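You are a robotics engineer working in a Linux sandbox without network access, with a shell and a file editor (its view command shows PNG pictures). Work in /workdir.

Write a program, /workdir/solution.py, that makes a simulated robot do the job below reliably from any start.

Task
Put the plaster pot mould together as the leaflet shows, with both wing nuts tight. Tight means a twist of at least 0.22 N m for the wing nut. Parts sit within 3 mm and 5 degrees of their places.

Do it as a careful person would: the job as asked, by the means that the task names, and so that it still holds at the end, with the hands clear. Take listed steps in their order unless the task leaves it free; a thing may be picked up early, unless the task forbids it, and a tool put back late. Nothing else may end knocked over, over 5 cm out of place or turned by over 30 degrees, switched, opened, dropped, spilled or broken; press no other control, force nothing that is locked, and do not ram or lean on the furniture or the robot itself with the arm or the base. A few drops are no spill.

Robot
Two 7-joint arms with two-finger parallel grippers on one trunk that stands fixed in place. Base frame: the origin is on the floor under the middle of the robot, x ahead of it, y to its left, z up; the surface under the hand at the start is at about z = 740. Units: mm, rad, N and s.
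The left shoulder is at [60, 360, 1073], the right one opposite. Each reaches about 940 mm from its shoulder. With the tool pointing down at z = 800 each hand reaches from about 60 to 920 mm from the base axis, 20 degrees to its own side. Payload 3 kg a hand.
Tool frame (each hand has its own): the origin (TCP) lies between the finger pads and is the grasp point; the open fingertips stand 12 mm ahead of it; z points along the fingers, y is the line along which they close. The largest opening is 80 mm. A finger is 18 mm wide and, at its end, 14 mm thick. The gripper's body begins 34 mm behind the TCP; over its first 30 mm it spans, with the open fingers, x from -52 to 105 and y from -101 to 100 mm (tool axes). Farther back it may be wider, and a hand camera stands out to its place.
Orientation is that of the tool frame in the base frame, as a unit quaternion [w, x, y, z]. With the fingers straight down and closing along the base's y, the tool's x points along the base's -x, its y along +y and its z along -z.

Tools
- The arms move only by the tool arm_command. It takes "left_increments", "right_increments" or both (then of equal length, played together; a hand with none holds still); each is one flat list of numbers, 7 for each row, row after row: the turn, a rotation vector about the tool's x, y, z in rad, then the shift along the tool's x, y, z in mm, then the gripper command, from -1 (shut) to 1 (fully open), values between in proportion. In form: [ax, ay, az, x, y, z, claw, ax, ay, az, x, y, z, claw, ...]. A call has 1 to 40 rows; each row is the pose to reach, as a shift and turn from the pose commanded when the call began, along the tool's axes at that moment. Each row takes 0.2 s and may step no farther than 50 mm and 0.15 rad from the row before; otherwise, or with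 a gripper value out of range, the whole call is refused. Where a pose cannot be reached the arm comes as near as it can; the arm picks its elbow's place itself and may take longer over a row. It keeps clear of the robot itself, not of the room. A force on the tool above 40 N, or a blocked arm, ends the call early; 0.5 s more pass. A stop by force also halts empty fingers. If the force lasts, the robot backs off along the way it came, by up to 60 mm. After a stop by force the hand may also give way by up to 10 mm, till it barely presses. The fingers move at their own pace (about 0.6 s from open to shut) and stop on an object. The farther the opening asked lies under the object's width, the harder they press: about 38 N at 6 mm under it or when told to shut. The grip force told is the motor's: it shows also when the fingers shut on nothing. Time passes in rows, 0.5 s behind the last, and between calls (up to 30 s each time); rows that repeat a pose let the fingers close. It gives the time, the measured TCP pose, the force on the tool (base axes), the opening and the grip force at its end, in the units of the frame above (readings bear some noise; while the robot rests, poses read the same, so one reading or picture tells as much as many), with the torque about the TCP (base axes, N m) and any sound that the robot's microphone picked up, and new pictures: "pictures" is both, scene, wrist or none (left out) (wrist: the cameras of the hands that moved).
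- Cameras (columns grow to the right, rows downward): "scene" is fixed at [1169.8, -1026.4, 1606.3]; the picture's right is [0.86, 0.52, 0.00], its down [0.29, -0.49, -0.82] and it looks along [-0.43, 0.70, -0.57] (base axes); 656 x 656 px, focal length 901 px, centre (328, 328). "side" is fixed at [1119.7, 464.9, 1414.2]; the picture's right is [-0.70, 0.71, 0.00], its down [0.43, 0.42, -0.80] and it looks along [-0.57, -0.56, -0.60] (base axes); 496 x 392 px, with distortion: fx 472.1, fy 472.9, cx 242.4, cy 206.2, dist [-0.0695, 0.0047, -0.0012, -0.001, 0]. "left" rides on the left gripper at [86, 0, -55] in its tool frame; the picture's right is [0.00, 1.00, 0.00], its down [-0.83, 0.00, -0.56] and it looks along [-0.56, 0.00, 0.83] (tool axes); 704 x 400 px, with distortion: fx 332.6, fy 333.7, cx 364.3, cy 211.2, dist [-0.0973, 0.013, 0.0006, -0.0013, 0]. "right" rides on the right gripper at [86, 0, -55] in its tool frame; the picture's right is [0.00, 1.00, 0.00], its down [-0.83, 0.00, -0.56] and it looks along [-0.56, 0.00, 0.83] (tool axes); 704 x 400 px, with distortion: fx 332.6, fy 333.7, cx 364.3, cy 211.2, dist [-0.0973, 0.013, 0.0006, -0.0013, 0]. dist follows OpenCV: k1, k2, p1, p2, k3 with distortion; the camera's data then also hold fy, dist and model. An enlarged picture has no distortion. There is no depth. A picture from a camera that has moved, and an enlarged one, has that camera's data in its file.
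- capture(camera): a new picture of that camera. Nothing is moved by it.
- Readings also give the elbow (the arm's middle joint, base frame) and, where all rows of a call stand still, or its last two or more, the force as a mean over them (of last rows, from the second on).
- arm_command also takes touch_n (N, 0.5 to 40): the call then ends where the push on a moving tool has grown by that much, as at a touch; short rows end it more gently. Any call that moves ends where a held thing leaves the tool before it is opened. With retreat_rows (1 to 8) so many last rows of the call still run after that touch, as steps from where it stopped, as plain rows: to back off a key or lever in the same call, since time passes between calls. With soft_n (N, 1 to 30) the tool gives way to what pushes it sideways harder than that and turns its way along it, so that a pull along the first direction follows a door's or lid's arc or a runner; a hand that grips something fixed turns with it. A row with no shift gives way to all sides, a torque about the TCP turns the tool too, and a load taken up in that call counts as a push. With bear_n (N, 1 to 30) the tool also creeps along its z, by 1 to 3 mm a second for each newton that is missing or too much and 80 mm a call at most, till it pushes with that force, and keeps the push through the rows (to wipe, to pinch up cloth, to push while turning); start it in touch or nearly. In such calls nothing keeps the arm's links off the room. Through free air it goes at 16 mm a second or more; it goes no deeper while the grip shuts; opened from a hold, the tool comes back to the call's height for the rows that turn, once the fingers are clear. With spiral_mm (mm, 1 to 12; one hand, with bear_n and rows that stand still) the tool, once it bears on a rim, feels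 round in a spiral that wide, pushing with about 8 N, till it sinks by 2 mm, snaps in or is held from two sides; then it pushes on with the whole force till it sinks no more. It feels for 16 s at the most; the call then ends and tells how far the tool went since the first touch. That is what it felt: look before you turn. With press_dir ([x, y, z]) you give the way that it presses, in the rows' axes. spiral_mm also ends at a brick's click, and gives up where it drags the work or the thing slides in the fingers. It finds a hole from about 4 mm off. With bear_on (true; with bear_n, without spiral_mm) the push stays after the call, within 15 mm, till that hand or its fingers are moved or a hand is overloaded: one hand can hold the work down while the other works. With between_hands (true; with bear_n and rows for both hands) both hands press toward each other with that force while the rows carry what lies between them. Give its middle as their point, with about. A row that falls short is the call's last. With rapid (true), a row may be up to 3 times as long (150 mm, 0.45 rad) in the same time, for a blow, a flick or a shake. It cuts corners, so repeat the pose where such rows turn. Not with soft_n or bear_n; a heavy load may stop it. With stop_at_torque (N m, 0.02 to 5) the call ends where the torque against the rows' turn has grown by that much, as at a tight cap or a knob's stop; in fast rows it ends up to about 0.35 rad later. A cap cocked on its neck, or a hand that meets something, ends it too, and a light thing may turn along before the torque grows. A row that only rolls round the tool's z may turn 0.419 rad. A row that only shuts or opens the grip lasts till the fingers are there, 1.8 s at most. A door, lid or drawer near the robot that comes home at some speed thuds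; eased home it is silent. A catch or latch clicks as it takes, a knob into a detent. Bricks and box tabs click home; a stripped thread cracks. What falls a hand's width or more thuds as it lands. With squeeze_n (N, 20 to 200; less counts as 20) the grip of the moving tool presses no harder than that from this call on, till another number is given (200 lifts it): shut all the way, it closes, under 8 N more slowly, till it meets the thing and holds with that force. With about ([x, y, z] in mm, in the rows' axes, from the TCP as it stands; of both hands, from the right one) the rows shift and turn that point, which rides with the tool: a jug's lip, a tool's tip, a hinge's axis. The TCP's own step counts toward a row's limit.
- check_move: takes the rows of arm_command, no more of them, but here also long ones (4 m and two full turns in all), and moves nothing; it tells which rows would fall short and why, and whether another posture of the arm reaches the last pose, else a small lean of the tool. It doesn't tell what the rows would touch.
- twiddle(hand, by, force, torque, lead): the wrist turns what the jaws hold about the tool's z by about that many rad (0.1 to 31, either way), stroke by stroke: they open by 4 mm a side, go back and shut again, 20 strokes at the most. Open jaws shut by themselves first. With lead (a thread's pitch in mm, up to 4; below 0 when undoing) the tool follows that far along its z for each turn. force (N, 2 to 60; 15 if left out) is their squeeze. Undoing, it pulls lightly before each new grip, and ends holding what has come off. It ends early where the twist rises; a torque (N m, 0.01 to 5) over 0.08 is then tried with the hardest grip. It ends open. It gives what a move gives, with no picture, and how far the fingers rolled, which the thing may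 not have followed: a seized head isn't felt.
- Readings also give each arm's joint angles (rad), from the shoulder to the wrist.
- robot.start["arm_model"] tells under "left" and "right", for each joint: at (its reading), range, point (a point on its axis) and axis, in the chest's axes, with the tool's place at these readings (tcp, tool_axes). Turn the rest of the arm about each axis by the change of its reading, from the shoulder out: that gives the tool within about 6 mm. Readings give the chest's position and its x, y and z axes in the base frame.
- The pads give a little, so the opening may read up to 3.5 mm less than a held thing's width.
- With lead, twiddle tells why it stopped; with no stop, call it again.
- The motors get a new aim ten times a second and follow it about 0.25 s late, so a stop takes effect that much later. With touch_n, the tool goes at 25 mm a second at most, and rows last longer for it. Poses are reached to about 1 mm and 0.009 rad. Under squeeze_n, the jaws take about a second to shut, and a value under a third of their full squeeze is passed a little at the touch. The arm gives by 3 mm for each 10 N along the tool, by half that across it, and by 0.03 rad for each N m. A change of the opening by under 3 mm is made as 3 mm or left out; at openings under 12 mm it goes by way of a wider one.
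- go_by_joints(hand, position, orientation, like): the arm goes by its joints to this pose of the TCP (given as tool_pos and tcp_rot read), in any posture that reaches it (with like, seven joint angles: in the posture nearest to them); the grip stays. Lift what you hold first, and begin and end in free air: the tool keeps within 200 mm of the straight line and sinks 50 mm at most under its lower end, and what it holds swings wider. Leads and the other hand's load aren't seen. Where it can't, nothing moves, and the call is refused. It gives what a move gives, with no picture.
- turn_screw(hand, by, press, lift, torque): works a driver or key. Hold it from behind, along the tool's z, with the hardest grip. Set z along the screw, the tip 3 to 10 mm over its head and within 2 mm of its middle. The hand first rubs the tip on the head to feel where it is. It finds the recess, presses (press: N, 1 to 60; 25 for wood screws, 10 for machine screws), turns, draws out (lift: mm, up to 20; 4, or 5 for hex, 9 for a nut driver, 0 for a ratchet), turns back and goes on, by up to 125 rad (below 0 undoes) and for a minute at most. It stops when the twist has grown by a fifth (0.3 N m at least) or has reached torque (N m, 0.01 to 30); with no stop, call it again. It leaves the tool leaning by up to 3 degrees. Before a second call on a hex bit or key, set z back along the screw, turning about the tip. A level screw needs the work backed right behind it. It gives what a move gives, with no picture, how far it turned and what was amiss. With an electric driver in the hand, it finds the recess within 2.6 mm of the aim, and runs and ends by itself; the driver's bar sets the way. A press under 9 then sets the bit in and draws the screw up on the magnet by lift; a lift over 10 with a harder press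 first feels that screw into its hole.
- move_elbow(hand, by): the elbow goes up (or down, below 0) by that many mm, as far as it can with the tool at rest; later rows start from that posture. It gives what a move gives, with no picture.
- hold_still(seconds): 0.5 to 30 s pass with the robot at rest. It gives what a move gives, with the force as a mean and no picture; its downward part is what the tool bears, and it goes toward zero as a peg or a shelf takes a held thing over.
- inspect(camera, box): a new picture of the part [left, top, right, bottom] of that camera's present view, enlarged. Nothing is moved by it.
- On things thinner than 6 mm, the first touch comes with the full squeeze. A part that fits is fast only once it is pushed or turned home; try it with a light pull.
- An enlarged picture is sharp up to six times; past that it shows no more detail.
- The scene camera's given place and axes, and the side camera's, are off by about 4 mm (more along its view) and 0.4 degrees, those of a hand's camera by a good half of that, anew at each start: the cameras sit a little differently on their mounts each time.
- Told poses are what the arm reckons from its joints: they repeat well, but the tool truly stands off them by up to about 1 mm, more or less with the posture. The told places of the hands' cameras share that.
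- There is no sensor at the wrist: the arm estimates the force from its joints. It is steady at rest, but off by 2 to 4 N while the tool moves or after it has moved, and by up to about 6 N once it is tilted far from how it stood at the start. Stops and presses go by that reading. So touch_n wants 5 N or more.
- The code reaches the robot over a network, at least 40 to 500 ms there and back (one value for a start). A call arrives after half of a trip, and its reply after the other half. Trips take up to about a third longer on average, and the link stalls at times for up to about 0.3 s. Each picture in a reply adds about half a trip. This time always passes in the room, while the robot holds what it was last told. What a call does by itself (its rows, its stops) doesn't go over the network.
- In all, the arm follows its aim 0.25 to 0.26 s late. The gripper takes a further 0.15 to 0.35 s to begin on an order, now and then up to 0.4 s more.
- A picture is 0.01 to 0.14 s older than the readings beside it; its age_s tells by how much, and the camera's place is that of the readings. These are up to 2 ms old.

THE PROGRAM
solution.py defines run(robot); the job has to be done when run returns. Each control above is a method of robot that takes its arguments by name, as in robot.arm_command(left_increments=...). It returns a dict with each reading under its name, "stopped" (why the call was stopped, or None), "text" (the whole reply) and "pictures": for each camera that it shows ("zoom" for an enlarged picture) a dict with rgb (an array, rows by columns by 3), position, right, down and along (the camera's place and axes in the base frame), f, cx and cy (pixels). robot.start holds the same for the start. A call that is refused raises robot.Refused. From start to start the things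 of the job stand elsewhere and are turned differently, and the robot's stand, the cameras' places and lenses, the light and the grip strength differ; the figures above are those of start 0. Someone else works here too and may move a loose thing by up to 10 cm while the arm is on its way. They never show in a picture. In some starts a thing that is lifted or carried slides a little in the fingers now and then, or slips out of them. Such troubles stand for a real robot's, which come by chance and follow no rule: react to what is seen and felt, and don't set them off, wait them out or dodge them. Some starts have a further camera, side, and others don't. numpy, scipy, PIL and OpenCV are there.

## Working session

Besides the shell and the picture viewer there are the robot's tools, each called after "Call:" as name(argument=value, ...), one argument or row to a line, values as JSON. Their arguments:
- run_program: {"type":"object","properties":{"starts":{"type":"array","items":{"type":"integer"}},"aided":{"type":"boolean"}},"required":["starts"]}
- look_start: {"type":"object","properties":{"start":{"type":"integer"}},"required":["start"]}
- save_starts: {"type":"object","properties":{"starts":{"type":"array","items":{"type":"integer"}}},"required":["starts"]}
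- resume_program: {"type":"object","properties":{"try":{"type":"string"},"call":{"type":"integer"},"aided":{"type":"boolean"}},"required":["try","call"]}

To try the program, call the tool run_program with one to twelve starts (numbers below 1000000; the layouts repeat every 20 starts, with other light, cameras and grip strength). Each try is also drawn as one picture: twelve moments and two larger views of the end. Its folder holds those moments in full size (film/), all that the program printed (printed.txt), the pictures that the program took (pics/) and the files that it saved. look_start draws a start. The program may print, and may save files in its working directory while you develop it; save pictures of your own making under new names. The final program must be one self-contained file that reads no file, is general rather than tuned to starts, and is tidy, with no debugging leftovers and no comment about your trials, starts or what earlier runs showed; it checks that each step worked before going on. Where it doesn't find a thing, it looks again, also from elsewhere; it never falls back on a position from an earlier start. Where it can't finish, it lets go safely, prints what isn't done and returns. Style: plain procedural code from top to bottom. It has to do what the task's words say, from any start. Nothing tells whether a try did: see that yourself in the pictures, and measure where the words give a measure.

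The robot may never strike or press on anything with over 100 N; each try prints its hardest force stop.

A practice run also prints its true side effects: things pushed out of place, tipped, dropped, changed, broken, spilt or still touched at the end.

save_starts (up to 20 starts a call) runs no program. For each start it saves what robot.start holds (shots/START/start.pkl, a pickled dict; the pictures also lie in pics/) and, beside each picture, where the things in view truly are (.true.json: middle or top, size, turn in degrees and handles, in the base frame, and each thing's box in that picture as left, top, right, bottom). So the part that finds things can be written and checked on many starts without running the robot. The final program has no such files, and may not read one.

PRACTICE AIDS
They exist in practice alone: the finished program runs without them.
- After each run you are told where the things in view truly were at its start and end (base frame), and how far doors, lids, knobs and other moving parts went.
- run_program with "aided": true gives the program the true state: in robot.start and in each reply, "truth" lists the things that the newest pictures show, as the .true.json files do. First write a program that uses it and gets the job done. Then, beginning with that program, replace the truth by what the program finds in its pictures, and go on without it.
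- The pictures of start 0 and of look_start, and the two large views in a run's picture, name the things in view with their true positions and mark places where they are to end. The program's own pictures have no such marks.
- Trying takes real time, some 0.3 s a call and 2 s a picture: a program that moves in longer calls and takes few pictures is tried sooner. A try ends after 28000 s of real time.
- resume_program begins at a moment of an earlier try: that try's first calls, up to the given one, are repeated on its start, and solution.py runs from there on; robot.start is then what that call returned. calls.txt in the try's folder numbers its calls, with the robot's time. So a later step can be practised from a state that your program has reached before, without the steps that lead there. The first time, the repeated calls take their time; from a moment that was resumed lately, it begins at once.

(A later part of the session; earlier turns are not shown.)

```bash
cd /workdir; cat src/10_geometry.py src/15_models.py src/20_vision.py
```

```text
"""Puts the plaster pot mould together: foot piece, drain pins, side pieces, pouring plate, wing nuts.

Every thing is a model made of convex solids. The hand cameras find its pose by fitting the
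model's edges to the pictures; the same models serve to plan grips and paths that touch nothing.
Lengths are in mm, angles in rad, and a pose is a 4 x 4 matrix.
"""
import cv2
import numpy as np
from scipy import ndimage
from scipy.spatial import ConvexHull
from scipy.spatial.transform import Rotation

# ---------------------------------------------------------------- poses

X, Y, Z = np.eye(3)


def turn(vector):
    """The pose that turns about a rotation vector."""
    pose = np.eye(4)
    pose[:3, :3] = cv2.Rodrigues(np.asarray(vector, float))[0]
    return pose


def shift(vector):
    """The pose that shifts by a vector."""
    pose = np.eye(4)
    pose[:3, 3] = vector
    return pose


def inverse(pose):
    back = np.eye(4)
    back[:3, :3] = pose[:3, :3].T
    back[:3, 3] = -pose[:3, 3] @ pose[:3, :3]
    return back


def carry(pose, points):
    return np.asarray(points, float) @ pose[:3, :3].T + pose[:3, 3]


def rotation_of(pose):
    return Rotation.from_matrix(pose[:3, :3]).as_rotvec()


def angle_between(pose, other):
    return float(np.linalg.norm(rotation_of(inverse(pose) @ other)))


def turn_about(point, vector):
    return shift(point) @ turn(vector) @ shift(-np.asarray(point, float))


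def unit(vectors):
    vectors = np.asarray(vectors, float)
    return vectors / (np.linalg.norm(vectors, axis=-1, keepdims=True) + 1e-12)


def turn_onto(start, goal):
    """The rotation vector of the least turn that takes one direction onto another."""
    axis = np.cross(unit(start), unit(goal))
    angle = np.arctan2(np.linalg.norm(axis), unit(start) @ unit(goal))
    if np.linalg.norm(axis) < 1e-9:
        axis = np.cross(start, X if abs(unit(start)[0]) < 0.9 else Y)
    return unit(axis) * angle


def lean_of(pose):
    """The angle between a pose's z axis and the vertical."""
    return float(np.arccos(np.clip(pose[2, 2], -1, 1)))


def yaw_of(poses):
    """How far poses are turned about the vertical, apart from their lean."""
    return np.arctan2(poses[..., 1, 0] - poses[..., 0, 1], poses[..., 0, 0] + poses[..., 1, 1])


def wrapped(angle, period=2 * np.pi):
    return (angle + period / 2) % period - period / 2


def between(start, goal, share):
    step = inverse(start) @ goal
    return start @ shift(step[:3, 3] * share) @ turn(rotation_of(step) * share)


# ---------------------------------------------------------------- models


def box(xs, ys, zs):
    return np.array([(x, y, z) for x in xs for y in ys for z in zs], float)


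def lathe(profile, x=0.0, y=0.0, sides=24):
    """The corners of a round solid about a vertical axis, from (radius, height) pairs."""
    angles = np.arange(sides) * 2 * np.pi / sides
    return np.array([(x + r * np.cos(a), y + r * np.sin(a), z) for r, z in profile for a in angles])


def slab(outline, half_thickness):
    """The corners of an (x, z) outline that is thickened along y."""
    return np.array([(x, y, z) for x, z in outline for y in (-half_thickness, half_thickness)], float)


def hull_edges(corners, spacing):
    """A convex solid's planes, and points on its edges with direction, length and both face normals."""
    hull = ConvexHull(corners)
    planes = np.unique(hull.equations.round(5) + 0.0, axis=0)
    rows = []
    for face, others in enumerate(hull.neighbors):
        for other in others[others > face]:
            normals = hull.equations[[face, other], :3]
            if normals[0] @ normals[1] < 0.9999:
                a, b = corners[np.intersect1d(hull.simplices[face], hull.simplices[other])]
                length = np.linalg.norm(b - a)
                count = int(np.ceil(length / spacing))
                rows += [[*(a + (b - a) * (i + 0.5) / count), *unit(b - a), length / count, *normals.ravel()]
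                         for i in range(count)]
    return planes, np.array(rows)


def face_points(corners, spacing):
    """Points all over the faces of a convex solid."""
    points = []
    for triangle in corners[ConvexHull(corners).simplices]:
        count = int(np.ptp(triangle, axis=0).max() / spacing) + 2
        u, v = np.triu_indices(count + 1)
        points.append(np.column_stack([u, v - u, count - v]) @ triangle / count)
    return np.vstack(points)


def make_model(solids, cuts=(), spacing=3.0):
    """The union of convex solids, less convex cuts, with sample points on its edges and its faces."""
    pieces = [hull_edges(corners, spacing) for corners in [*solids, *cuts]]
    model = {"planes": np.vstack([planes for planes, _ in pieces]), "solids": len(solids),
             "first": np.cumsum([0] + [len(planes) for planes, _ in pieces[:-1]])}
    kept = []
    for index, (_, rows) in enumerate(pieces):
        crease = (rows[:, 7:10] * rows[:, 10:13]).sum(1) < 0.9
        sideways = np.cross(rows[:, 3:6], rows[:, 7:10])
        around = [distance_to(model, rows[:, :3] + 0.1 * (np.cos(a) * rows[:, 7:10] + np.sin(a) * sideways)) < 0
                  for a in np.arange(0.2, 6.3, np.pi / 4)]
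        keep = np.any(around, 0) & ~np.all(around, 0) & (crease | (index < len(solids)))
        kept.append(np.column_stack([rows, crease, np.full(len(rows), index >= len(solids))])[keep])
    rows = np.vstack(kept)
    corners = np.vstack(solids)
    centre = (corners.min(0) + corners.max(0)) / 2
    skin = np.vstack([face_points(solid, spacing) for solid in solids])
    skin = skin[np.unique(np.floor(skin / max(spacing, 2.5)), axis=0, return_index=True)[1]]
    skin = np.vstack([corners, skin[distance_to(model, skin) > -0.5]]).astype(np.float32)
    model.update(points=rows[:, :3], tangents=rows[:, 3:6], lengths=rows[:, 6],
                 normals=rows[:, 7:13].reshape(-1, 2, 3), crease=rows[:, 13] > 0, cut=rows[:, 14] > 0,
                 corners=corners[ConvexHull(corners).vertices], centre=centre, skin=skin,
                 low=corners.min(0), high=corners.max(0), pieces=solids, cuts=cuts,
                 radius=np.linalg.norm(corners - centre, axis=1).max())
    return model


def piece_distances(model, points):
    heights = points @ model["planes"][:, :3].T + model["planes"][:, 3]
    return np.maximum.reduceat(heights, model["first"], axis=1)


def distance_to(model, points):
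    """How far at least each point lies outside the model; negative inside."""
    distance = piece_distances(model, points)
    outside = distance[:, :model["solids"]].min(1)
    if distance.shape[1] > model["solids"]:
        outside = np.maximum(outside, -distance[:, model["solids"]:].min(1))
    return outside


def spans_of(model, points, rays):
    """How far from their points rays enter and leave each piece of the model; all in the model's frame."""
    planes = model["planes"].astype(np.float32)
    speed = np.atleast_2d(rays).astype(np.float32) @ planes[:, :3].T
    speed[np.abs(speed) < 1e-6] = 1e-6
    meet = -(points.astype(np.float32) @ planes[:, :3].T + planes[:, 3]) / speed
    return (np.maximum.reduceat(np.where(speed < 0, meet, 0), model["first"], axis=1).clip(0),
            np.minimum.reduceat(np.where(speed > 0, meet, 1e4), model["first"], axis=1))


def hidden_by(model, points, eye):
    """Which points the model hides from the eye; all in the model's frame."""
    enter, leave = spans_of(model, points, unit(eye - points))
    leave = np.minimum(leave, np.linalg.norm(eye - points, axis=1)[:, None])
    count = model["solids"]
    depth = (leave[:, :count] - enter[:, :count]).clip(0)
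    hollow = (np.minimum(leave[:, :count, None], leave[:, None, count:])
              - np.maximum(enter[:, :count, None], enter[:, None, count:])).clip(0).sum(2)
    return (depth - hollow).max(1) > 0.3


def joined(parts):
    """One model of several that are fixed to one another, each given with its pose."""
    return make_model(*([carry(pose, corners) for model, pose in parts for corners in model[key]] for key in ("pieces", "cuts")))


def make_wire(lines):
    """A model that consists of straight edges alone, all of them taken as visible."""
    model = make_model([box((0, 1), (0, 1), (900, 901))])
    lines = np.array(lines, float)
    spans = np.repeat(lines[:, 1] - lines[:, 0], 12, axis=0)
    shares = np.tile((np.arange(12) + 0.5) / 12, len(lines))[:, None]
    every = np.ones(len(spans), bool)
    model.update(points=np.repeat(lines[:, 0], 12, axis=0) + spans * shares, tangents=unit(spans),
                 lengths=np.linalg.norm(spans, axis=1) / 12, normals=np.zeros((len(spans), 2, 3)),
                 crease=every, cut=every, centre=np.zeros(3))
    return model


# ---------------------------------------------------------------- the things of the job

BOTH = (-1, 1)
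BASE_TOP, FOOT_HEIGHT, SIDE_HEIGHT, PLATE_HEIGHT, BOARD_TOP = 20.0, 22.0, 46.0, 12.0, 9.0
STUD_X, STUD_TOP, CAVITY_X, PIN_NECK = 80.0, 108.0, 24.0, 11.7


def natch(x, y, z):
    return lathe([(5.65, z), (3.8, z + 5.5)], x, y, 16)


def half_cone(x):
    corners = lathe([(13.5, 0), (19, SIDE_HEIGHT)], x)
    return corners[corners[:, 1] > -1e-6]


WING = [(4.3, 1), (13.1, 5.6), (21.3, 14), (21, 19.8), (18.4, 22), (12, 20.8), (7.5, 12)]

# Each model stands upright on its origin, with its length along x. A side piece has its cavities toward -y.
MODELS = {
    "base": make_model(
        [box((-109.5, 109.5), (-69.7, 69.7), (2.5, BASE_TOP - 1))]
        + [lathe(profile, k * STUD_X, 0, sides) for k in BOTH for profile, sides in (
            ([(8, 18), (8, 25)], 6), ([(3.9, 18), (3.9, STUD_TOP - 2.5)], 16), ([(2.9, 100), (2.9, STUD_TOP)], 16))]
        + [lathe([(4.1, 18), (4.1, 26), (3.4, 27)], k * 46, 0, 16) for k in BOTH]),
    "foot": make_model(
        [box((-58, 58), (-29, 29), (0, FOOT_HEIGHT))] + [natch(i * 49, k * 15.5, FOOT_HEIGHT) for i in BOTH for k in BOTH],
        [lathe(profile, k * CAVITY_X) for k in BOTH for profile in ([(4.3, 8), (4.3, 20.7)], [(4.3, 20.7), (5.5, 22)])]),
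    "pin": make_model([lathe([(3.2, 0), (4, 1), (4, PIN_NECK)]), lathe([(6, PIN_NECK), (6, 29), (4.8, 30)])], spacing=1.0),
    "side": make_model([box((-58, 58), (0, 29), (0, SIDE_HEIGHT))] + [natch(k * 49, 15.5, SIDE_HEIGHT) for k in BOTH],
                       [half_cone(k * CAVITY_X) for k in BOTH]),
    "plate": make_model(
        [box((-96, 96), (-29, 29), (0, PLATE_HEIGHT))],
        [lathe([(16.5, 0), (16.5, 12)], k * CAVITY_X) for k in BOTH]
        + [lathe([(6, 0), (6, 12)], i * 49, k * 15.5, 16) for i in BOTH for k in BOTH]
        + [lathe(profile, k * STUD_X, 0, 16) for k in BOTH
           for profile in ([(4.75, 0), (4.75, 10.5)], [(4.75, 10.5), (6.25, 12)])]),
    "nut": make_model([lathe([(9.5, 0), (8, 12)])] + [slab([(k * x, z) for x, z in WING], 1.8) for k in BOTH],
                      [lathe([(4.35, 0), (4.35, 12)])], spacing=1.0),
    "block board": make_model([box((-100, 100), (-120, 120), (0, BOARD_TOP)), box((-47, 47), (-87, -65), (8, 23))],
                              spacing=5.0),
    "rail board": make_model([box((-110, 110), (-120, 120), (0, BOARD_TOP))]
                             + [box((k * 55 - 6, k * 55 + 6), (40, 110), (8, 21)) for k in BOTH], spacing=5.0),
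    "leaflet": make_model([np.array([(x, y, z) for x in (-210, 210) for y, z in ((-96.5, 0), (66, 265), (96.5, 0))])],
                          spacing=10.0),
}

# How many times in a full turn about its own z a thing looks the same.
SPINS = {"base": 2, "foot": 2, "pin": 24, "side": 1, "plate": 2, "nut": 2, "block board": 1, "rail board": 1, "leaflet": 1}

# The hand in its tool frame, and the finger on the +y side when the jaws are shut.
HAND = make_model([
    box((-20, 20), (-103, 101), (-112, -34)), box((-52, -30), (-15, 15), (-82, -46)),
    slab([(75, -65), (96, -50), (110, -72), (89, -85)], 15), slab([(28, -90), (31, -100), (84, -79), (78, -69)], 6),
    lathe([(46, -112), (46, -295)], sides=12), box((-30, 30), (-103, 90), (-153, -112))], spacing=7.0)
FINGER = make_model([
    slab([(k * x, z) for k in BOTH for x, z in ((8.8, -5), (8.8, 10), (6.8, 12.3))], 7.25) + [0, 7.25, 0],
    np.vstack([box((-9, 9), (8, 15), (-5,)), box((-10.5, 10.5), (17, 26), (-23,))]),
    box((-10.5, 10.5), (12, 26), (-34, -23))], spacing=2.5)

# The edges of that finger that show clearly in its own hand's camera.
FINGER_EDGES = [((8, 1.5, 11.15), (8, 9, 11.35)), ((8, 10, 11.3), (8, 13.5, 11.3)), ((-8.7, 1, -4.45), (-8.7, 7, -4.65)),
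                ((8.7, 9.45, -4), (8.7, 9.45, 9)), ((8.7, 14.3, -4), (8.7, 14.3, 8)), ((8, 8, -5), (-7, 8, -5)),
                ((8.7, 8.7, -4.75), (8.7, 15, -4.75))]


def fingers_at(tool, opening):
    return [(FINGER, tool @ side @ shift(Y * opening / 2)) for side in (np.eye(4), np.diag([-1.0, -1, 1, 1]))]


# The steps of the leaflet, each with its part's place on the base.
SIDE_LEVEL = BASE_TOP + FOOT_HEIGHT
PLATE_LEVEL = SIDE_LEVEL + SIDE_HEIGHT
NUT_LEVEL = PLATE_LEVEL + PLATE_HEIGHT
PLACES = {"foot": [shift(Z * BASE_TOP)],
          "pin": [shift([k * CAVITY_X, 0, SIDE_LEVEL - PIN_NECK]) for k in BOTH],
          "side": [shift(Z * SIDE_LEVEL) @ turn(Z * yaw) for yaw in (0, np.pi)],
          "plate": [shift(Z * PLATE_LEVEL)],
          "nut": [shift([k * STUD_X, 0, NUT_LEVEL]) for k in BOTH]}


# ---------------------------------------------------------------- fitting models to pictures


def make_view(picture, camera):
    """A picture without distortion, made ready for fitting; camera is its pose."""
    smooth = cv2.GaussianBlur(picture["rgb"].astype(np.float32), (0, 0), 0.9)
    red, green, blue = cv2.split(np.log(smooth + 8))
    return {"rgb": picture["rgb"], "smooth": smooth, "tint": np.dstack([red - green, blue - green, green]),
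            "camera": camera, "f": picture["f"], "middle": np.array([picture["cx"], picture["cy"]]) - 0.5,
            "size": np.array(smooth.shape[1::-1]), "blinds": []}


def pixels_of(view, points):
    local = carry(inverse(view["camera"]), points)
    return view["middle"] + view["f"] * local[..., :2] / np.maximum(local[..., 2:], 1.0)


def inside(view, pixels, margin=3):
    return ((pixels > margin) & (pixels < view["size"] - 1 - margin)).all(-1)


def point_under(view, pixels, height):
    """Where the rays through pixels meet a level plane."""
    flat = (np.asarray(pixels, float) - view["middle"]) / view["f"]
    rays = np.concatenate([flat, np.ones(flat.shape[:-1] + (1,))], -1) @ view["camera"][:3, :3].T
    eye = view["camera"][:3, 3]
    return eye + rays * (height - eye[2]) / np.minimum(rays[..., 2:], -1e-3)


def edges_in_view(model, pose, view, others=(), most=500):
    """The model's edge points that the view shows: points, pixels, normals in the picture, lengths in pixels."""
    eye = view["camera"][:3, 3]
    local_eye = carry(inverse(pose), eye)
    facing = np.einsum("nij,nj->ni", model["normals"], local_eye - model["points"]) > 0
    chosen = np.flatnonzero(np.where(model["crease"], facing.any(1) | model["cut"], facing[:, 0] != facing[:, 1]))
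    chosen = chosen[inside(view, pixels_of(view, carry(pose, model["points"][chosen])))]
    stride = max(1, len(chosen) // most)
    chosen = chosen[::stride]
    chosen = chosen[~hidden_by(model, model["points"][chosen], local_eye)]
    for other, other_pose in [*others, *view["blinds"]]:
        back = inverse(other_pose)
        chosen = chosen[~hidden_by(other, carry(back @ pose, model["points"][chosen]), carry(back, eye))]
    points = carry(pose, model["points"][chosen])
    pixels = pixels_of(view, points)
    along = (pixels_of(view, points + 0.1 * model["tangents"][chosen] @ pose[:3, :3].T) - pixels) * 10
    lengths = np.linalg.norm(along, axis=1) * model["lengths"][chosen] * stride
    return points, pixels, unit(along[:, ::-1] * [1, -1]), lengths


def edge_profiles(view, pixels, normals, reach):
    """The strength of edges that run along the model's, at whole pixels from -reach to reach across them."""
    across = np.arange(-reach - 1, reach + 2)[None, :, None] * normals[:, None]
    along = normals[:, None, ::-1] * [1, -1]
    strips = []
    for step in (-2, 0, 2):
        grid = (pixels[:, None] + across + step * along).astype(np.float32)
        strips.append(cv2.remap(view["smooth"], grid, None, cv2.INTER_LINEAR, borderMode=cv2.BORDER_REPLICATE))
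    mean = sum(strips) / 3
    rise = np.linalg.norm(mean[:, 2:] - mean[:, :-2], axis=2) / 2
    drift = np.linalg.norm(strips[2] - strips[0], axis=2)[:, 1:-1] / 4
    return rise, drift


def edge_peaks(view, pixels, normals, reach):
    """For each edge point the offsets of the picture's edges near it, and how credible each one is."""
    rise, drift = edge_profiles(view, pixels, normals, reach + 1)
    before, here, after = rise[:, :-2], rise[:, 1:-1], rise[:, 2:]
    peak = (here >= before) & (here > after)
    offsets = np.arange(-reach, reach + 1) + np.where(peak, (after - before) / (4 * here - 2 * before - 2 * after + 1e-6), 0)
    aligned = here ** 2 / (here ** 2 + 4 * drift[:, 1:-1] ** 2 + 1e-6)
    return offsets, peak * aligned * here ** 2 / (here ** 2 + 3.0 ** 2)


def fit(model, pose, views, reach, others=(), spread=(20, 20, 20, 0.5, 0.5, 0.5), prior=None):
    """Moves a model till its edges lie on those of the views.

    reach is how many mm off the pose may be. spread tells how far the result may plausibly lie from
    the prior (the given pose if none), along and about the base axes. Gives the pose and its support.
    """
    prior = pose if prior is None else prior
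    stiffness = np.diag(1 / np.square(spread))
    while True:
        centre = carry(pose, model["centre"])
        terms, widest = [], 0
        for view in views:
            points, pixels, normals, lengths = edges_in_view(model, pose, view, others)
            if len(points) < 4:
                continue
            local = carry(inverse(view["camera"]), points)
            scale = view["f"] / local[:, 2:]
            pull = np.column_stack([normals, -(normals * local[:, :2] / local[:, 2:]).sum(1)]) * scale
            pull = pull @ view["camera"][:3, :3].T
            width = float(np.clip(reach * np.median(scale), 3, 60))
            widest = max(widest, width)
            terms.append((np.hstack([pull, np.cross(points - centre, pull)]), np.minimum(lengths, 25) / 25, width,
                          *edge_peaks(view, pixels, normals, int(np.ceil(width)))))
        if not terms:
            return pose, 0.0
        off = np.concatenate([centre - carry(prior, model["centre"]), rotation_of(pose @ inverse(prior))])
        step = np.zeros(6)
        for narrowing in (0.7, 0.6, 0.5, 0.4, 0.33):
            normal_matrix, right_side = stiffness.copy(), -stiffness @ off
            for jacobian, weights, width, offsets, credit in terms:
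                sigma = width * narrowing
                likely = credit * np.exp(-0.5 * ((offsets - (jacobian @ step)[:, None]) / sigma) ** 2)
                best = np.arange(len(likely)), likely.argmax(1)
                weighted = jacobian.T * (weights * likely[best] / sigma ** 2)
                normal_matrix += weighted @ jacobian
                right_side += weighted @ offsets[best]
            step = np.linalg.solve(normal_matrix, right_side)
        pose = shift(step[:3]) @ turn_about(centre, step[3:]) @ pose
        if widest <= 3:
            return pose, support(model, pose, views, others)
        reach *= 0.55


def support(model, pose, views, others=()):
    """The share of the model's visible edges, 0 to 1, on which the views show an edge."""
    found = total = 0.0
    for view in views:
        _, pixels, normals, lengths = edges_in_view(model, pose, view, others)
        if len(pixels):
            offsets, credit = edge_peaks(view, pixels, normals, 3)
            found += lengths @ (credit * np.exp(-0.5 * (offsets / 1.3) ** 2)).max(1)
            total += lengths.sum()
    return found / (total + 20)
```

```bash
cd /workdir; cat src/30_robot.py src/35_map.py
```

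```text
# ---------------------------------------------------------------- the robot

HANDS = ("left", "right")
DOWN = np.diag([-1.0, 1, -1, 1])
cell = {}


class Setback(Exception):
    """A step didn't go as planned; it can be tried again after a fresh look."""


class Unfinished(Exception):
    """The job can't be finished."""


def call(control, **arguments):
    """Runs one of the robot's controls and keeps its readings."""
    reply = getattr(cell["robot"], control)(**arguments)
    cell["readings"].update(reply)
    return reply


def tool_pose(hand):
    w, x, y, z = cell["readings"][hand + "_tcp_rot"]
    pose = shift(cell["readings"][hand + "_tool_pos"])
    pose[:3, :3] = Rotation.from_quat([x, y, z, w]).as_matrix()
    return pose


def opening_of(hand):
    return cell["readings"][hand + "_finger_gap"]


def force_on(hand):
    return np.array(cell["readings"][hand + "_wrist_force"])


def rows_through(hand, poses, openings):
    """The rows that lead from where the tool is through these poses."""
    steps = [inverse(tool_pose(hand)) @ pose for pose in poses]
    return [float(n) for step, opening in zip(steps, openings)
            for n in (*rotation_of(step), *step[:3, 3], np.clip(opening / 40 - 1, -1, 1))]


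def follow_load(hand):
    """Lets the part that a hand holds go where the hand is, as long as the fingers still feel it."""
    load = cell["load"]
    load["pose"] = tool_pose(hand) @ cell["grasp"]
    if opening_of(hand) < cell["move"]["width"] - 6:
        cell["load"] = None
        load["pose"] = standing(load["kind"], 0 * X, [*middle_of(load)[:2], TABLE], 0)
        raise Setback(f"the {load['kind']} slipped out of the fingers")


def play(hand, poses, openings=None, **options):
    """Takes the tool through the poses, one to a row, with an opening for each or the grip left as it is.

    Gives the reason for a stop, if there was one.
    """
    openings = [cell["opening"][hand]] * len(poses) if openings is None else openings
    cell["opening"][hand] = openings[-1]
    for first in range(0, len(poses), 40):
        rows = rows_through(hand, poses[first:first + 40], openings[first:first + 40])
        stopped = call("arm_command", **{hand + "_increments": rows}, **options)["stopped"]
        if cell["load"]:
            follow_load(hand)
        if stopped:
            return stopped
    return None


def straight(start, goal, step=30.0, turn_step=0.12):
    """Poses on the straight way from start to goal, no farther apart than the steps."""
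    change = inverse(start) @ goal
    count = int(np.ceil(max(np.linalg.norm(change[:3, 3]) / step, np.linalg.norm(rotation_of(change)) / turn_step, 1e-3)))
    return [between(start, goal, (i + 1) / count) for i in range(count)]


def glide(hand, goal, step=30.0, rest=1, **options):
    return play(hand, straight(tool_pose(hand), goal, step) + [goal] * rest, **options)


def rolled(start, angle, step=0.4):
    """Poses that turn the tool about its own z."""
    count = int(np.ceil(abs(angle) / step + 1e-6))
    return [start @ turn(Z * angle * (i + 1) / count) for i in range(count)]


def settle_at(hand, goal):
    """Goes to a pose close by and takes out what the arm is left off it."""
    for _ in range(3):
        if glide(hand, goal, step=12):
            raise Setback("the hand met something on its way")
        off = goal[:3, 3] - tool_pose(hand)[:3, 3]
        if np.linalg.norm(off * [1, 1, 0.3]) < 0.55 and angle_between(tool_pose(hand), goal) < 0.008:
            break


def press_to(hand, goal, force=7.0, step=3.0):
    """Moves gently till the goal or a touch. Gives how far short of the goal the tool is."""
    for _ in range(5):
        before = tool_pose(hand)
        stopped = glide(hand, goal, step, touch_n=force)
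        if not stopped or np.linalg.norm(tool_pose(hand)[:3, 3] - before[:3, 3]) < 1.0:
            break
    return np.linalg.norm(tool_pose(hand)[:3, 3] - goal[:3, 3])


def set_opening(hand, opening):
    play(hand, [tool_pose(hand)] * 2, [opening] * 2)


def take_view(hand, points, margin=4.0):
    """An enlarged picture from the hand's camera that shows these points; None if they are out of its sight."""
    lens = cell["robot"].start["pictures"][hand]
    height, width = lens["rgb"].shape[:2]
    tool = tool_pose(hand)
    camera = tool @ cell["mount"][hand]
    local = carry(inverse(camera), points)
    local = local[local[:, 2] > 15]
    if not len(local):
        return None
    flat = np.clip(local[:, :2] / local[:, 2:], -1.3, 1.3)
    k1, k2 = lens.get("dist", (0, 0))[:2]
    square = (flat ** 2).sum(1, keepdims=True)
    pixels = [lens["cx"], lens["cy"]] + lens["f"] * flat * (1 + k1 * square + k2 * square ** 2)
    border = margin * lens["f"] / np.median(local[:, 2])
    low, high = np.maximum(pixels.min(0) - border, 0), np.minimum(pixels.max(0) + border, [width, height])
    if (high - low < 8).any():
        return None
    half = np.array([width, height]) / 2 * max(1 / 6, *((high - low) / [width, height]))
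    middle = np.clip((low + high) / 2, half, [width, height] - half)
    reply = call("inspect", camera=hand, box=[float(n) for n in (*(middle - half), *(middle + half))])
    view = make_view(reply["pictures"]["zoom"], camera)
    view.update(hand=hand, blinds=fingers_at(tool, opening_of(hand)))
    return view


def told_mount(hand):
    """The camera's pose in the tool frame as the robot tells it at the start."""
    lens = cell["robot"].start["pictures"][hand]
    camera = shift(lens["position"])
    camera[:3, :3] = Rotation.from_matrix(np.column_stack([lens["right"], lens["down"], lens["along"]])).as_matrix()
    return inverse(tool_pose(hand)) @ camera


def calibrate_camera(hand):
    """Finds how the camera really sits on the hand from where it sees the open fingers. Tells whether it could."""
    tool = tool_pose(hand)
    views = [take_view(hand, carry(tool, box((-9, 9), (k * 40, k * 55), (-5, 12))), margin=6) for k in BOTH]
    for view in views:
        view["camera"], view["blinds"] = cell["mount"][hand], []
    edges = make_wire([[(x, k * (opening_of(hand) / 2 + y), z) for x, y, z in line] for k in BOTH for line in FINGER_EDGES])
    spread = (2, 2, 2, 0.003, 0.003, 0.003)
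    fits = [fit(edges, shift([x, y, z]), views, 2.0, spread=spread, prior=np.eye(4))
            for x in (-3, 0, 3) for y in (-1.5, 1.5) for z in (-3, 0, 3)]
    seen, quality = max(fits, key=lambda result: result[1])
    if quality > 0.5:
        cell["mount"][hand] = inverse(seen) @ cell["mount"][hand]
    note("calibrate", q=quality)
    return quality > 0.5


# ---------------------------------------------------------------- the map of heights

TABLE = 740.0
MAP_CORNER, MAP_SIZE = np.array([150, -900]), np.array([1000, 1800])
MARGINS = (1, 2, 4, 7, 12)


def tops_of(thing):
    """The map's cells, a millimetre each, that a thing covers, and the height of its top in each."""
    if thing.get("mapped") is not thing["pose"]:
        model, back = MODELS[thing["kind"]], inverse(thing["pose"])
        corners = carry(thing["pose"], model["corners"])[:, :2] - MAP_CORNER
        low, high = (np.clip(ends, 0, MAP_SIZE).astype(int) for ends in (corners.min(0), corners.max(0) + 2))
        cells = np.mgrid[low[0]:high[0], low[1]:high[1]].reshape(2, -1).T
        above = carry(back, np.column_stack([cells + MAP_CORNER, np.full(len(cells), 1100.0)]))
        enter, leave = spans_of(model, above, -back[:3, 2])
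        depth = np.where(leave > enter, enter, 1e3)[:, :model["solids"]].min(1)
        for cut in range(enter.shape[1] - 1, model["solids"] - 1, -1):
            depth = np.where((enter[:, cut] < depth + 0.1) & (leave[:, cut] > depth), leave[:, cut], depth)
        depth[depth > np.where(leave > enter, leave, 0)[:, :model["solids"]].max(1) - 0.1] = 1e3
        thing.update(mapped=thing["pose"], cells=tuple(cells.T), tops=1100.0 - depth)
    return thing["cells"], thing["tops"]


def heights_of(things):
    """The height in each cell of the table with these things and the clutter on it."""
    heights = cell["clutter"].copy()
    for thing in things:
        cells, tops = tops_of(thing)
        heights[cells] = np.maximum(heights[cells], tops)
    return heights


def height_maps(without=None):
    """For each margin the height of the highest thing within that margin of each cell."""
    heights = heights_of([thing for thing in cell["things"] if thing is not without])
    maps = {0: heights}
    for margin in range(1, MARGINS[-1] + 1):
        heights = cv2.dilate(heights, cv2.getStructuringElement((cv2.MORPH_RECT, cv2.MORPH_CROSS)[margin % 2], (3, 3)))
        if margin in MARGINS:
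            maps[margin] = heights
    return maps


def cells_under(points):
    return tuple((points[..., k] - np.float32(MAP_CORNER[k] - 0.5)).astype(np.int32).clip(0, MAP_SIZE[k] - 1) for k in range(2))


def gaps_under(points, maps, margins):
    """For each margin and each set of points: how high the set is above the map at the least."""
    rows, columns = cells_under(points)
    index = rows * int(MAP_SIZE[1]) + columns
    return np.array([(points[..., 2] - maps[margin].ravel()[index]).min(-1) for margin in margins])


def spread_over(poses, points):
    """The points as each of many poses carries them."""
    poses = poses.astype(np.float32)
    return points.astype(np.float32) @ poses[:, :3, :3].transpose(0, 2, 1) + poses[:, None, :3, 3]


def finger_points(tools, openings):
    one = FINGER["skin"]
    apart = (tools[:, :3, 1] * np.reshape(openings, (-1, 1)) / 2).astype(np.float32)[:, None]
    return np.hstack([spread_over(tools, one) + apart, spread_over(tools, one * [-1, -1, 1]) - apart])


# ---------------------------------------------------------------- what the arms can do

SHOULDERS = {"left": np.array([60.0, 360, 1073]), "right": np.array([60.0, -360, 1073])}
HANDED = {"left": 1, "right": -1}
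UPPER_ARM, FOREARM, CRANK, ROLL_MIDDLE = 327.0, 393.0, 0.21, -0.785
ARM_RING = lathe([(62, 0), (44, -44), (1, -62)], sides=8)


def across(vectors, axes):
    """The directions of vectors once their share along the axes is taken out."""
    return unit(vectors - axes * (vectors * axes).sum(-1, keepdims=True))


def postures_for(hand, tools):
    """About how the arm stands at each tool pose with its elbow up.

    Gives where the wrist and the elbow are, how far the arm is stretched, how far the tool is bent in from the forearm,
    how far the last joint is from the middle of its range, and how much a sideways lean of the tool adds to that.
    """
    along = tools[:, :3, 2]
    behind = tools[:, :3, 3] - 207 * along
    outward = unit((behind - SHOULDERS[hand]) * [1, 1, 0])
    wrists = behind - 88 * across(outward, along)
    stretch = np.linalg.norm(SHOULDERS[hand] - wrists, axis=1)
    toward = unit(SHOULDERS[hand] - wrists)
    rise = np.arccos(np.clip((stretch ** 2 + FOREARM ** 2 - UPPER_ARM ** 2) / (2 * stretch * FOREARM), -1, 1))
    elbows = wrists + FOREARM * (toward * np.cos(rise)[:, None] + across(Z, toward) * np.sin(rise)[:, None])
    bend = np.arccos(toward[:, 2]) - rise - CRANK - np.arctan2((along * outward).sum(1), -along[:, 2])
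    yaws = yaw_of(tools @ DOWN) - np.arctan2(outward[:, 1], outward[:, 0])
    return {"wrist": wrists, "elbow": elbows, "stretch": stretch, "bend": bend,
            "roll": wrapped(HANDED[hand] * yaws - ROLL_MIDDLE),
            "twist": 0.8 * HANDED[hand] * np.arctan2(np.cross(outward, along)[:, 2], bend.clip(0) + 0.1)}


def arm_points(hand, tools):
    """Points on the underside of the wrist and the forearm."""
    arm = postures_for(hand, tools)
    middles = np.linspace(arm["wrist"], arm["elbow"], 12, axis=1)
    return (middles[:, :, None] + ARM_RING).reshape(len(tools), -1, 3).astype(np.float32)


def rolls_for(hand, tools):
    return postures_for(hand, np.array(tools))["roll"]


def effort_of(hand, tools):
    """How awkward each tool pose is for the arm; infinite where it is out of reach."""
    effort, steep = np.full(len(tools), np.inf), tools[:, 2, 2] < -np.cos(1.2)
    arm, lean = postures_for(hand, tools[steep]), np.arccos(np.minimum(-tools[steep, 2, 2], 1))
    stretch, bend, roll = arm["stretch"], arm["bend"], np.abs(arm["roll"] + arm["twist"])
    strains = [lean / 0.6, (lean - 0.85) / 0.15, (stretch - 640) / 40, (roll - 1.5) / 0.7, -bend / 0.15, arm["twist"] ** 2]
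    possible = (stretch < 708) & (stretch > 280) & (roll < 2.6) & (np.abs(arm["roll"]) < 2.6) & (bend > -0.35)
    effort[steep] = np.where(possible, stretch / 700 + np.square(np.clip(strains, 0, None)).sum(0), np.inf)
    return effort


def crowding_of(hand, tools, widths, maps, slack=4.5):
    """How near the hand comes to other things at each tool pose and above it; infinite where it would touch."""
    crowding = np.zeros(len(tools))
    for first in range(0, len(tools), 200):
        some = slice(first, first + 200)
        fingers = np.hstack([finger_points(tools[some], widths[some] + 2 * gap) for gap in (0.5, slack)])
        body = np.hstack([spread_over(tools[some], HAND["skin"]), arm_points(hand, tools[some])])
        tight = np.vstack([gaps_under(fingers, maps, (1, 2, 4)) < np.array([[0.8], [1.2], [1.6]]),
                           gaps_under(body, maps, (4, 7, 12)) < np.array([[4], [7], [12]])])
        crowding[some] = np.where(tight[0] | tight[3], np.inf, np.array([0, 2.0, 1.0, 0, 2.0, 1.0]) @ tight)
    return crowding


def sweep(hand, start, goal, step=35.0, turn_step=0.13):
    """Poses from start to goal in a straight line, turning the way round that the wrist allows."""
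    ends = np.array([start, goal])
    reach = ends[:, :2, 3] - SHOULDERS[hand][:2]
    roughly = np.arctan2(reach[:, 1], reach[:, 0]) + HANDED[hand] * (rolls_for(hand, ends) + ROLL_MIDDLE)
    yaws = roughly + wrapped(yaw_of(ends @ DOWN) - roughly)
    tilts = np.array([turn_onto(-Z, end[:3, 2]) for end in ends])
    turning = abs(yaws[1] - yaws[0]) + np.linalg.norm(tilts[1] - tilts[0])
    count = int(np.ceil(max(np.linalg.norm(goal[:3, 3] - start[:3, 3]) / step, turning / turn_step, 1)))
    shares = [np.array([1 - share, share]) for share in np.linspace(0, 1, count + 1)]
    return np.array([shift(both @ ends[:, :3, 3]) @ turn(both @ tilts) @ turn(Z * (both @ yaws)) @ DOWN for both in shares])


def lifts_for(hand, tools, opening, load, maps):
    """How far each tool pose must be raised for the hand and its load to pass well over everything."""
    points = [spread_over(tools, HAND["skin"]), arm_points(hand, tools), finger_points(tools, opening)]
    if load is not None:
        points.append(spread_over(tools, load))
    return (16 - gaps_under(np.hstack(points), maps, (12,))[0]).clip(0)


def route(hand, start, goal, opening, load, maps):
    """Poses that go straight up from start, and poses that go on over everything and straight down to goal."""
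    ends = np.array([start, goal])
    ends[:, 2, 3] += lifts_for(hand, ends, opening, load, maps)
    way = sweep(hand, *ends)
    fine = np.array([between(a, b, share) for a, b in zip(way, way[1:]) for share in (0, 0.33, 0.67)])
    lifts = lifts_for(hand, fine, opening, load, maps)
    way[:, 2, 3] = np.maximum(way[:, 2, 3], (fine[:, 2, 3] + lifts)[lifts > 0].max(initial=0))
    return straight(start, way[0]), [*way[1:], *straight(way[-1], goal), goal]


def within_reach(hand, tools):
    """Asks the robot whether the hand can come down to each of these poses in turn."""
    make_way(hand)
    way = [tool_pose(hand)]
    for tool in tools:
        over = shift(Z * 100) @ tool
        way += [*sweep(hand, way[-1], over, 200, 0.7)[1:], tool, over]
    try:
        reply = cell["robot"].check_move(**{hand + "_increments": rows_through(hand, way[1:-1], [80] * len(way))})
    except cell["robot"].Refused:
        return False
    return hand + " hand would fall short" not in reply
```

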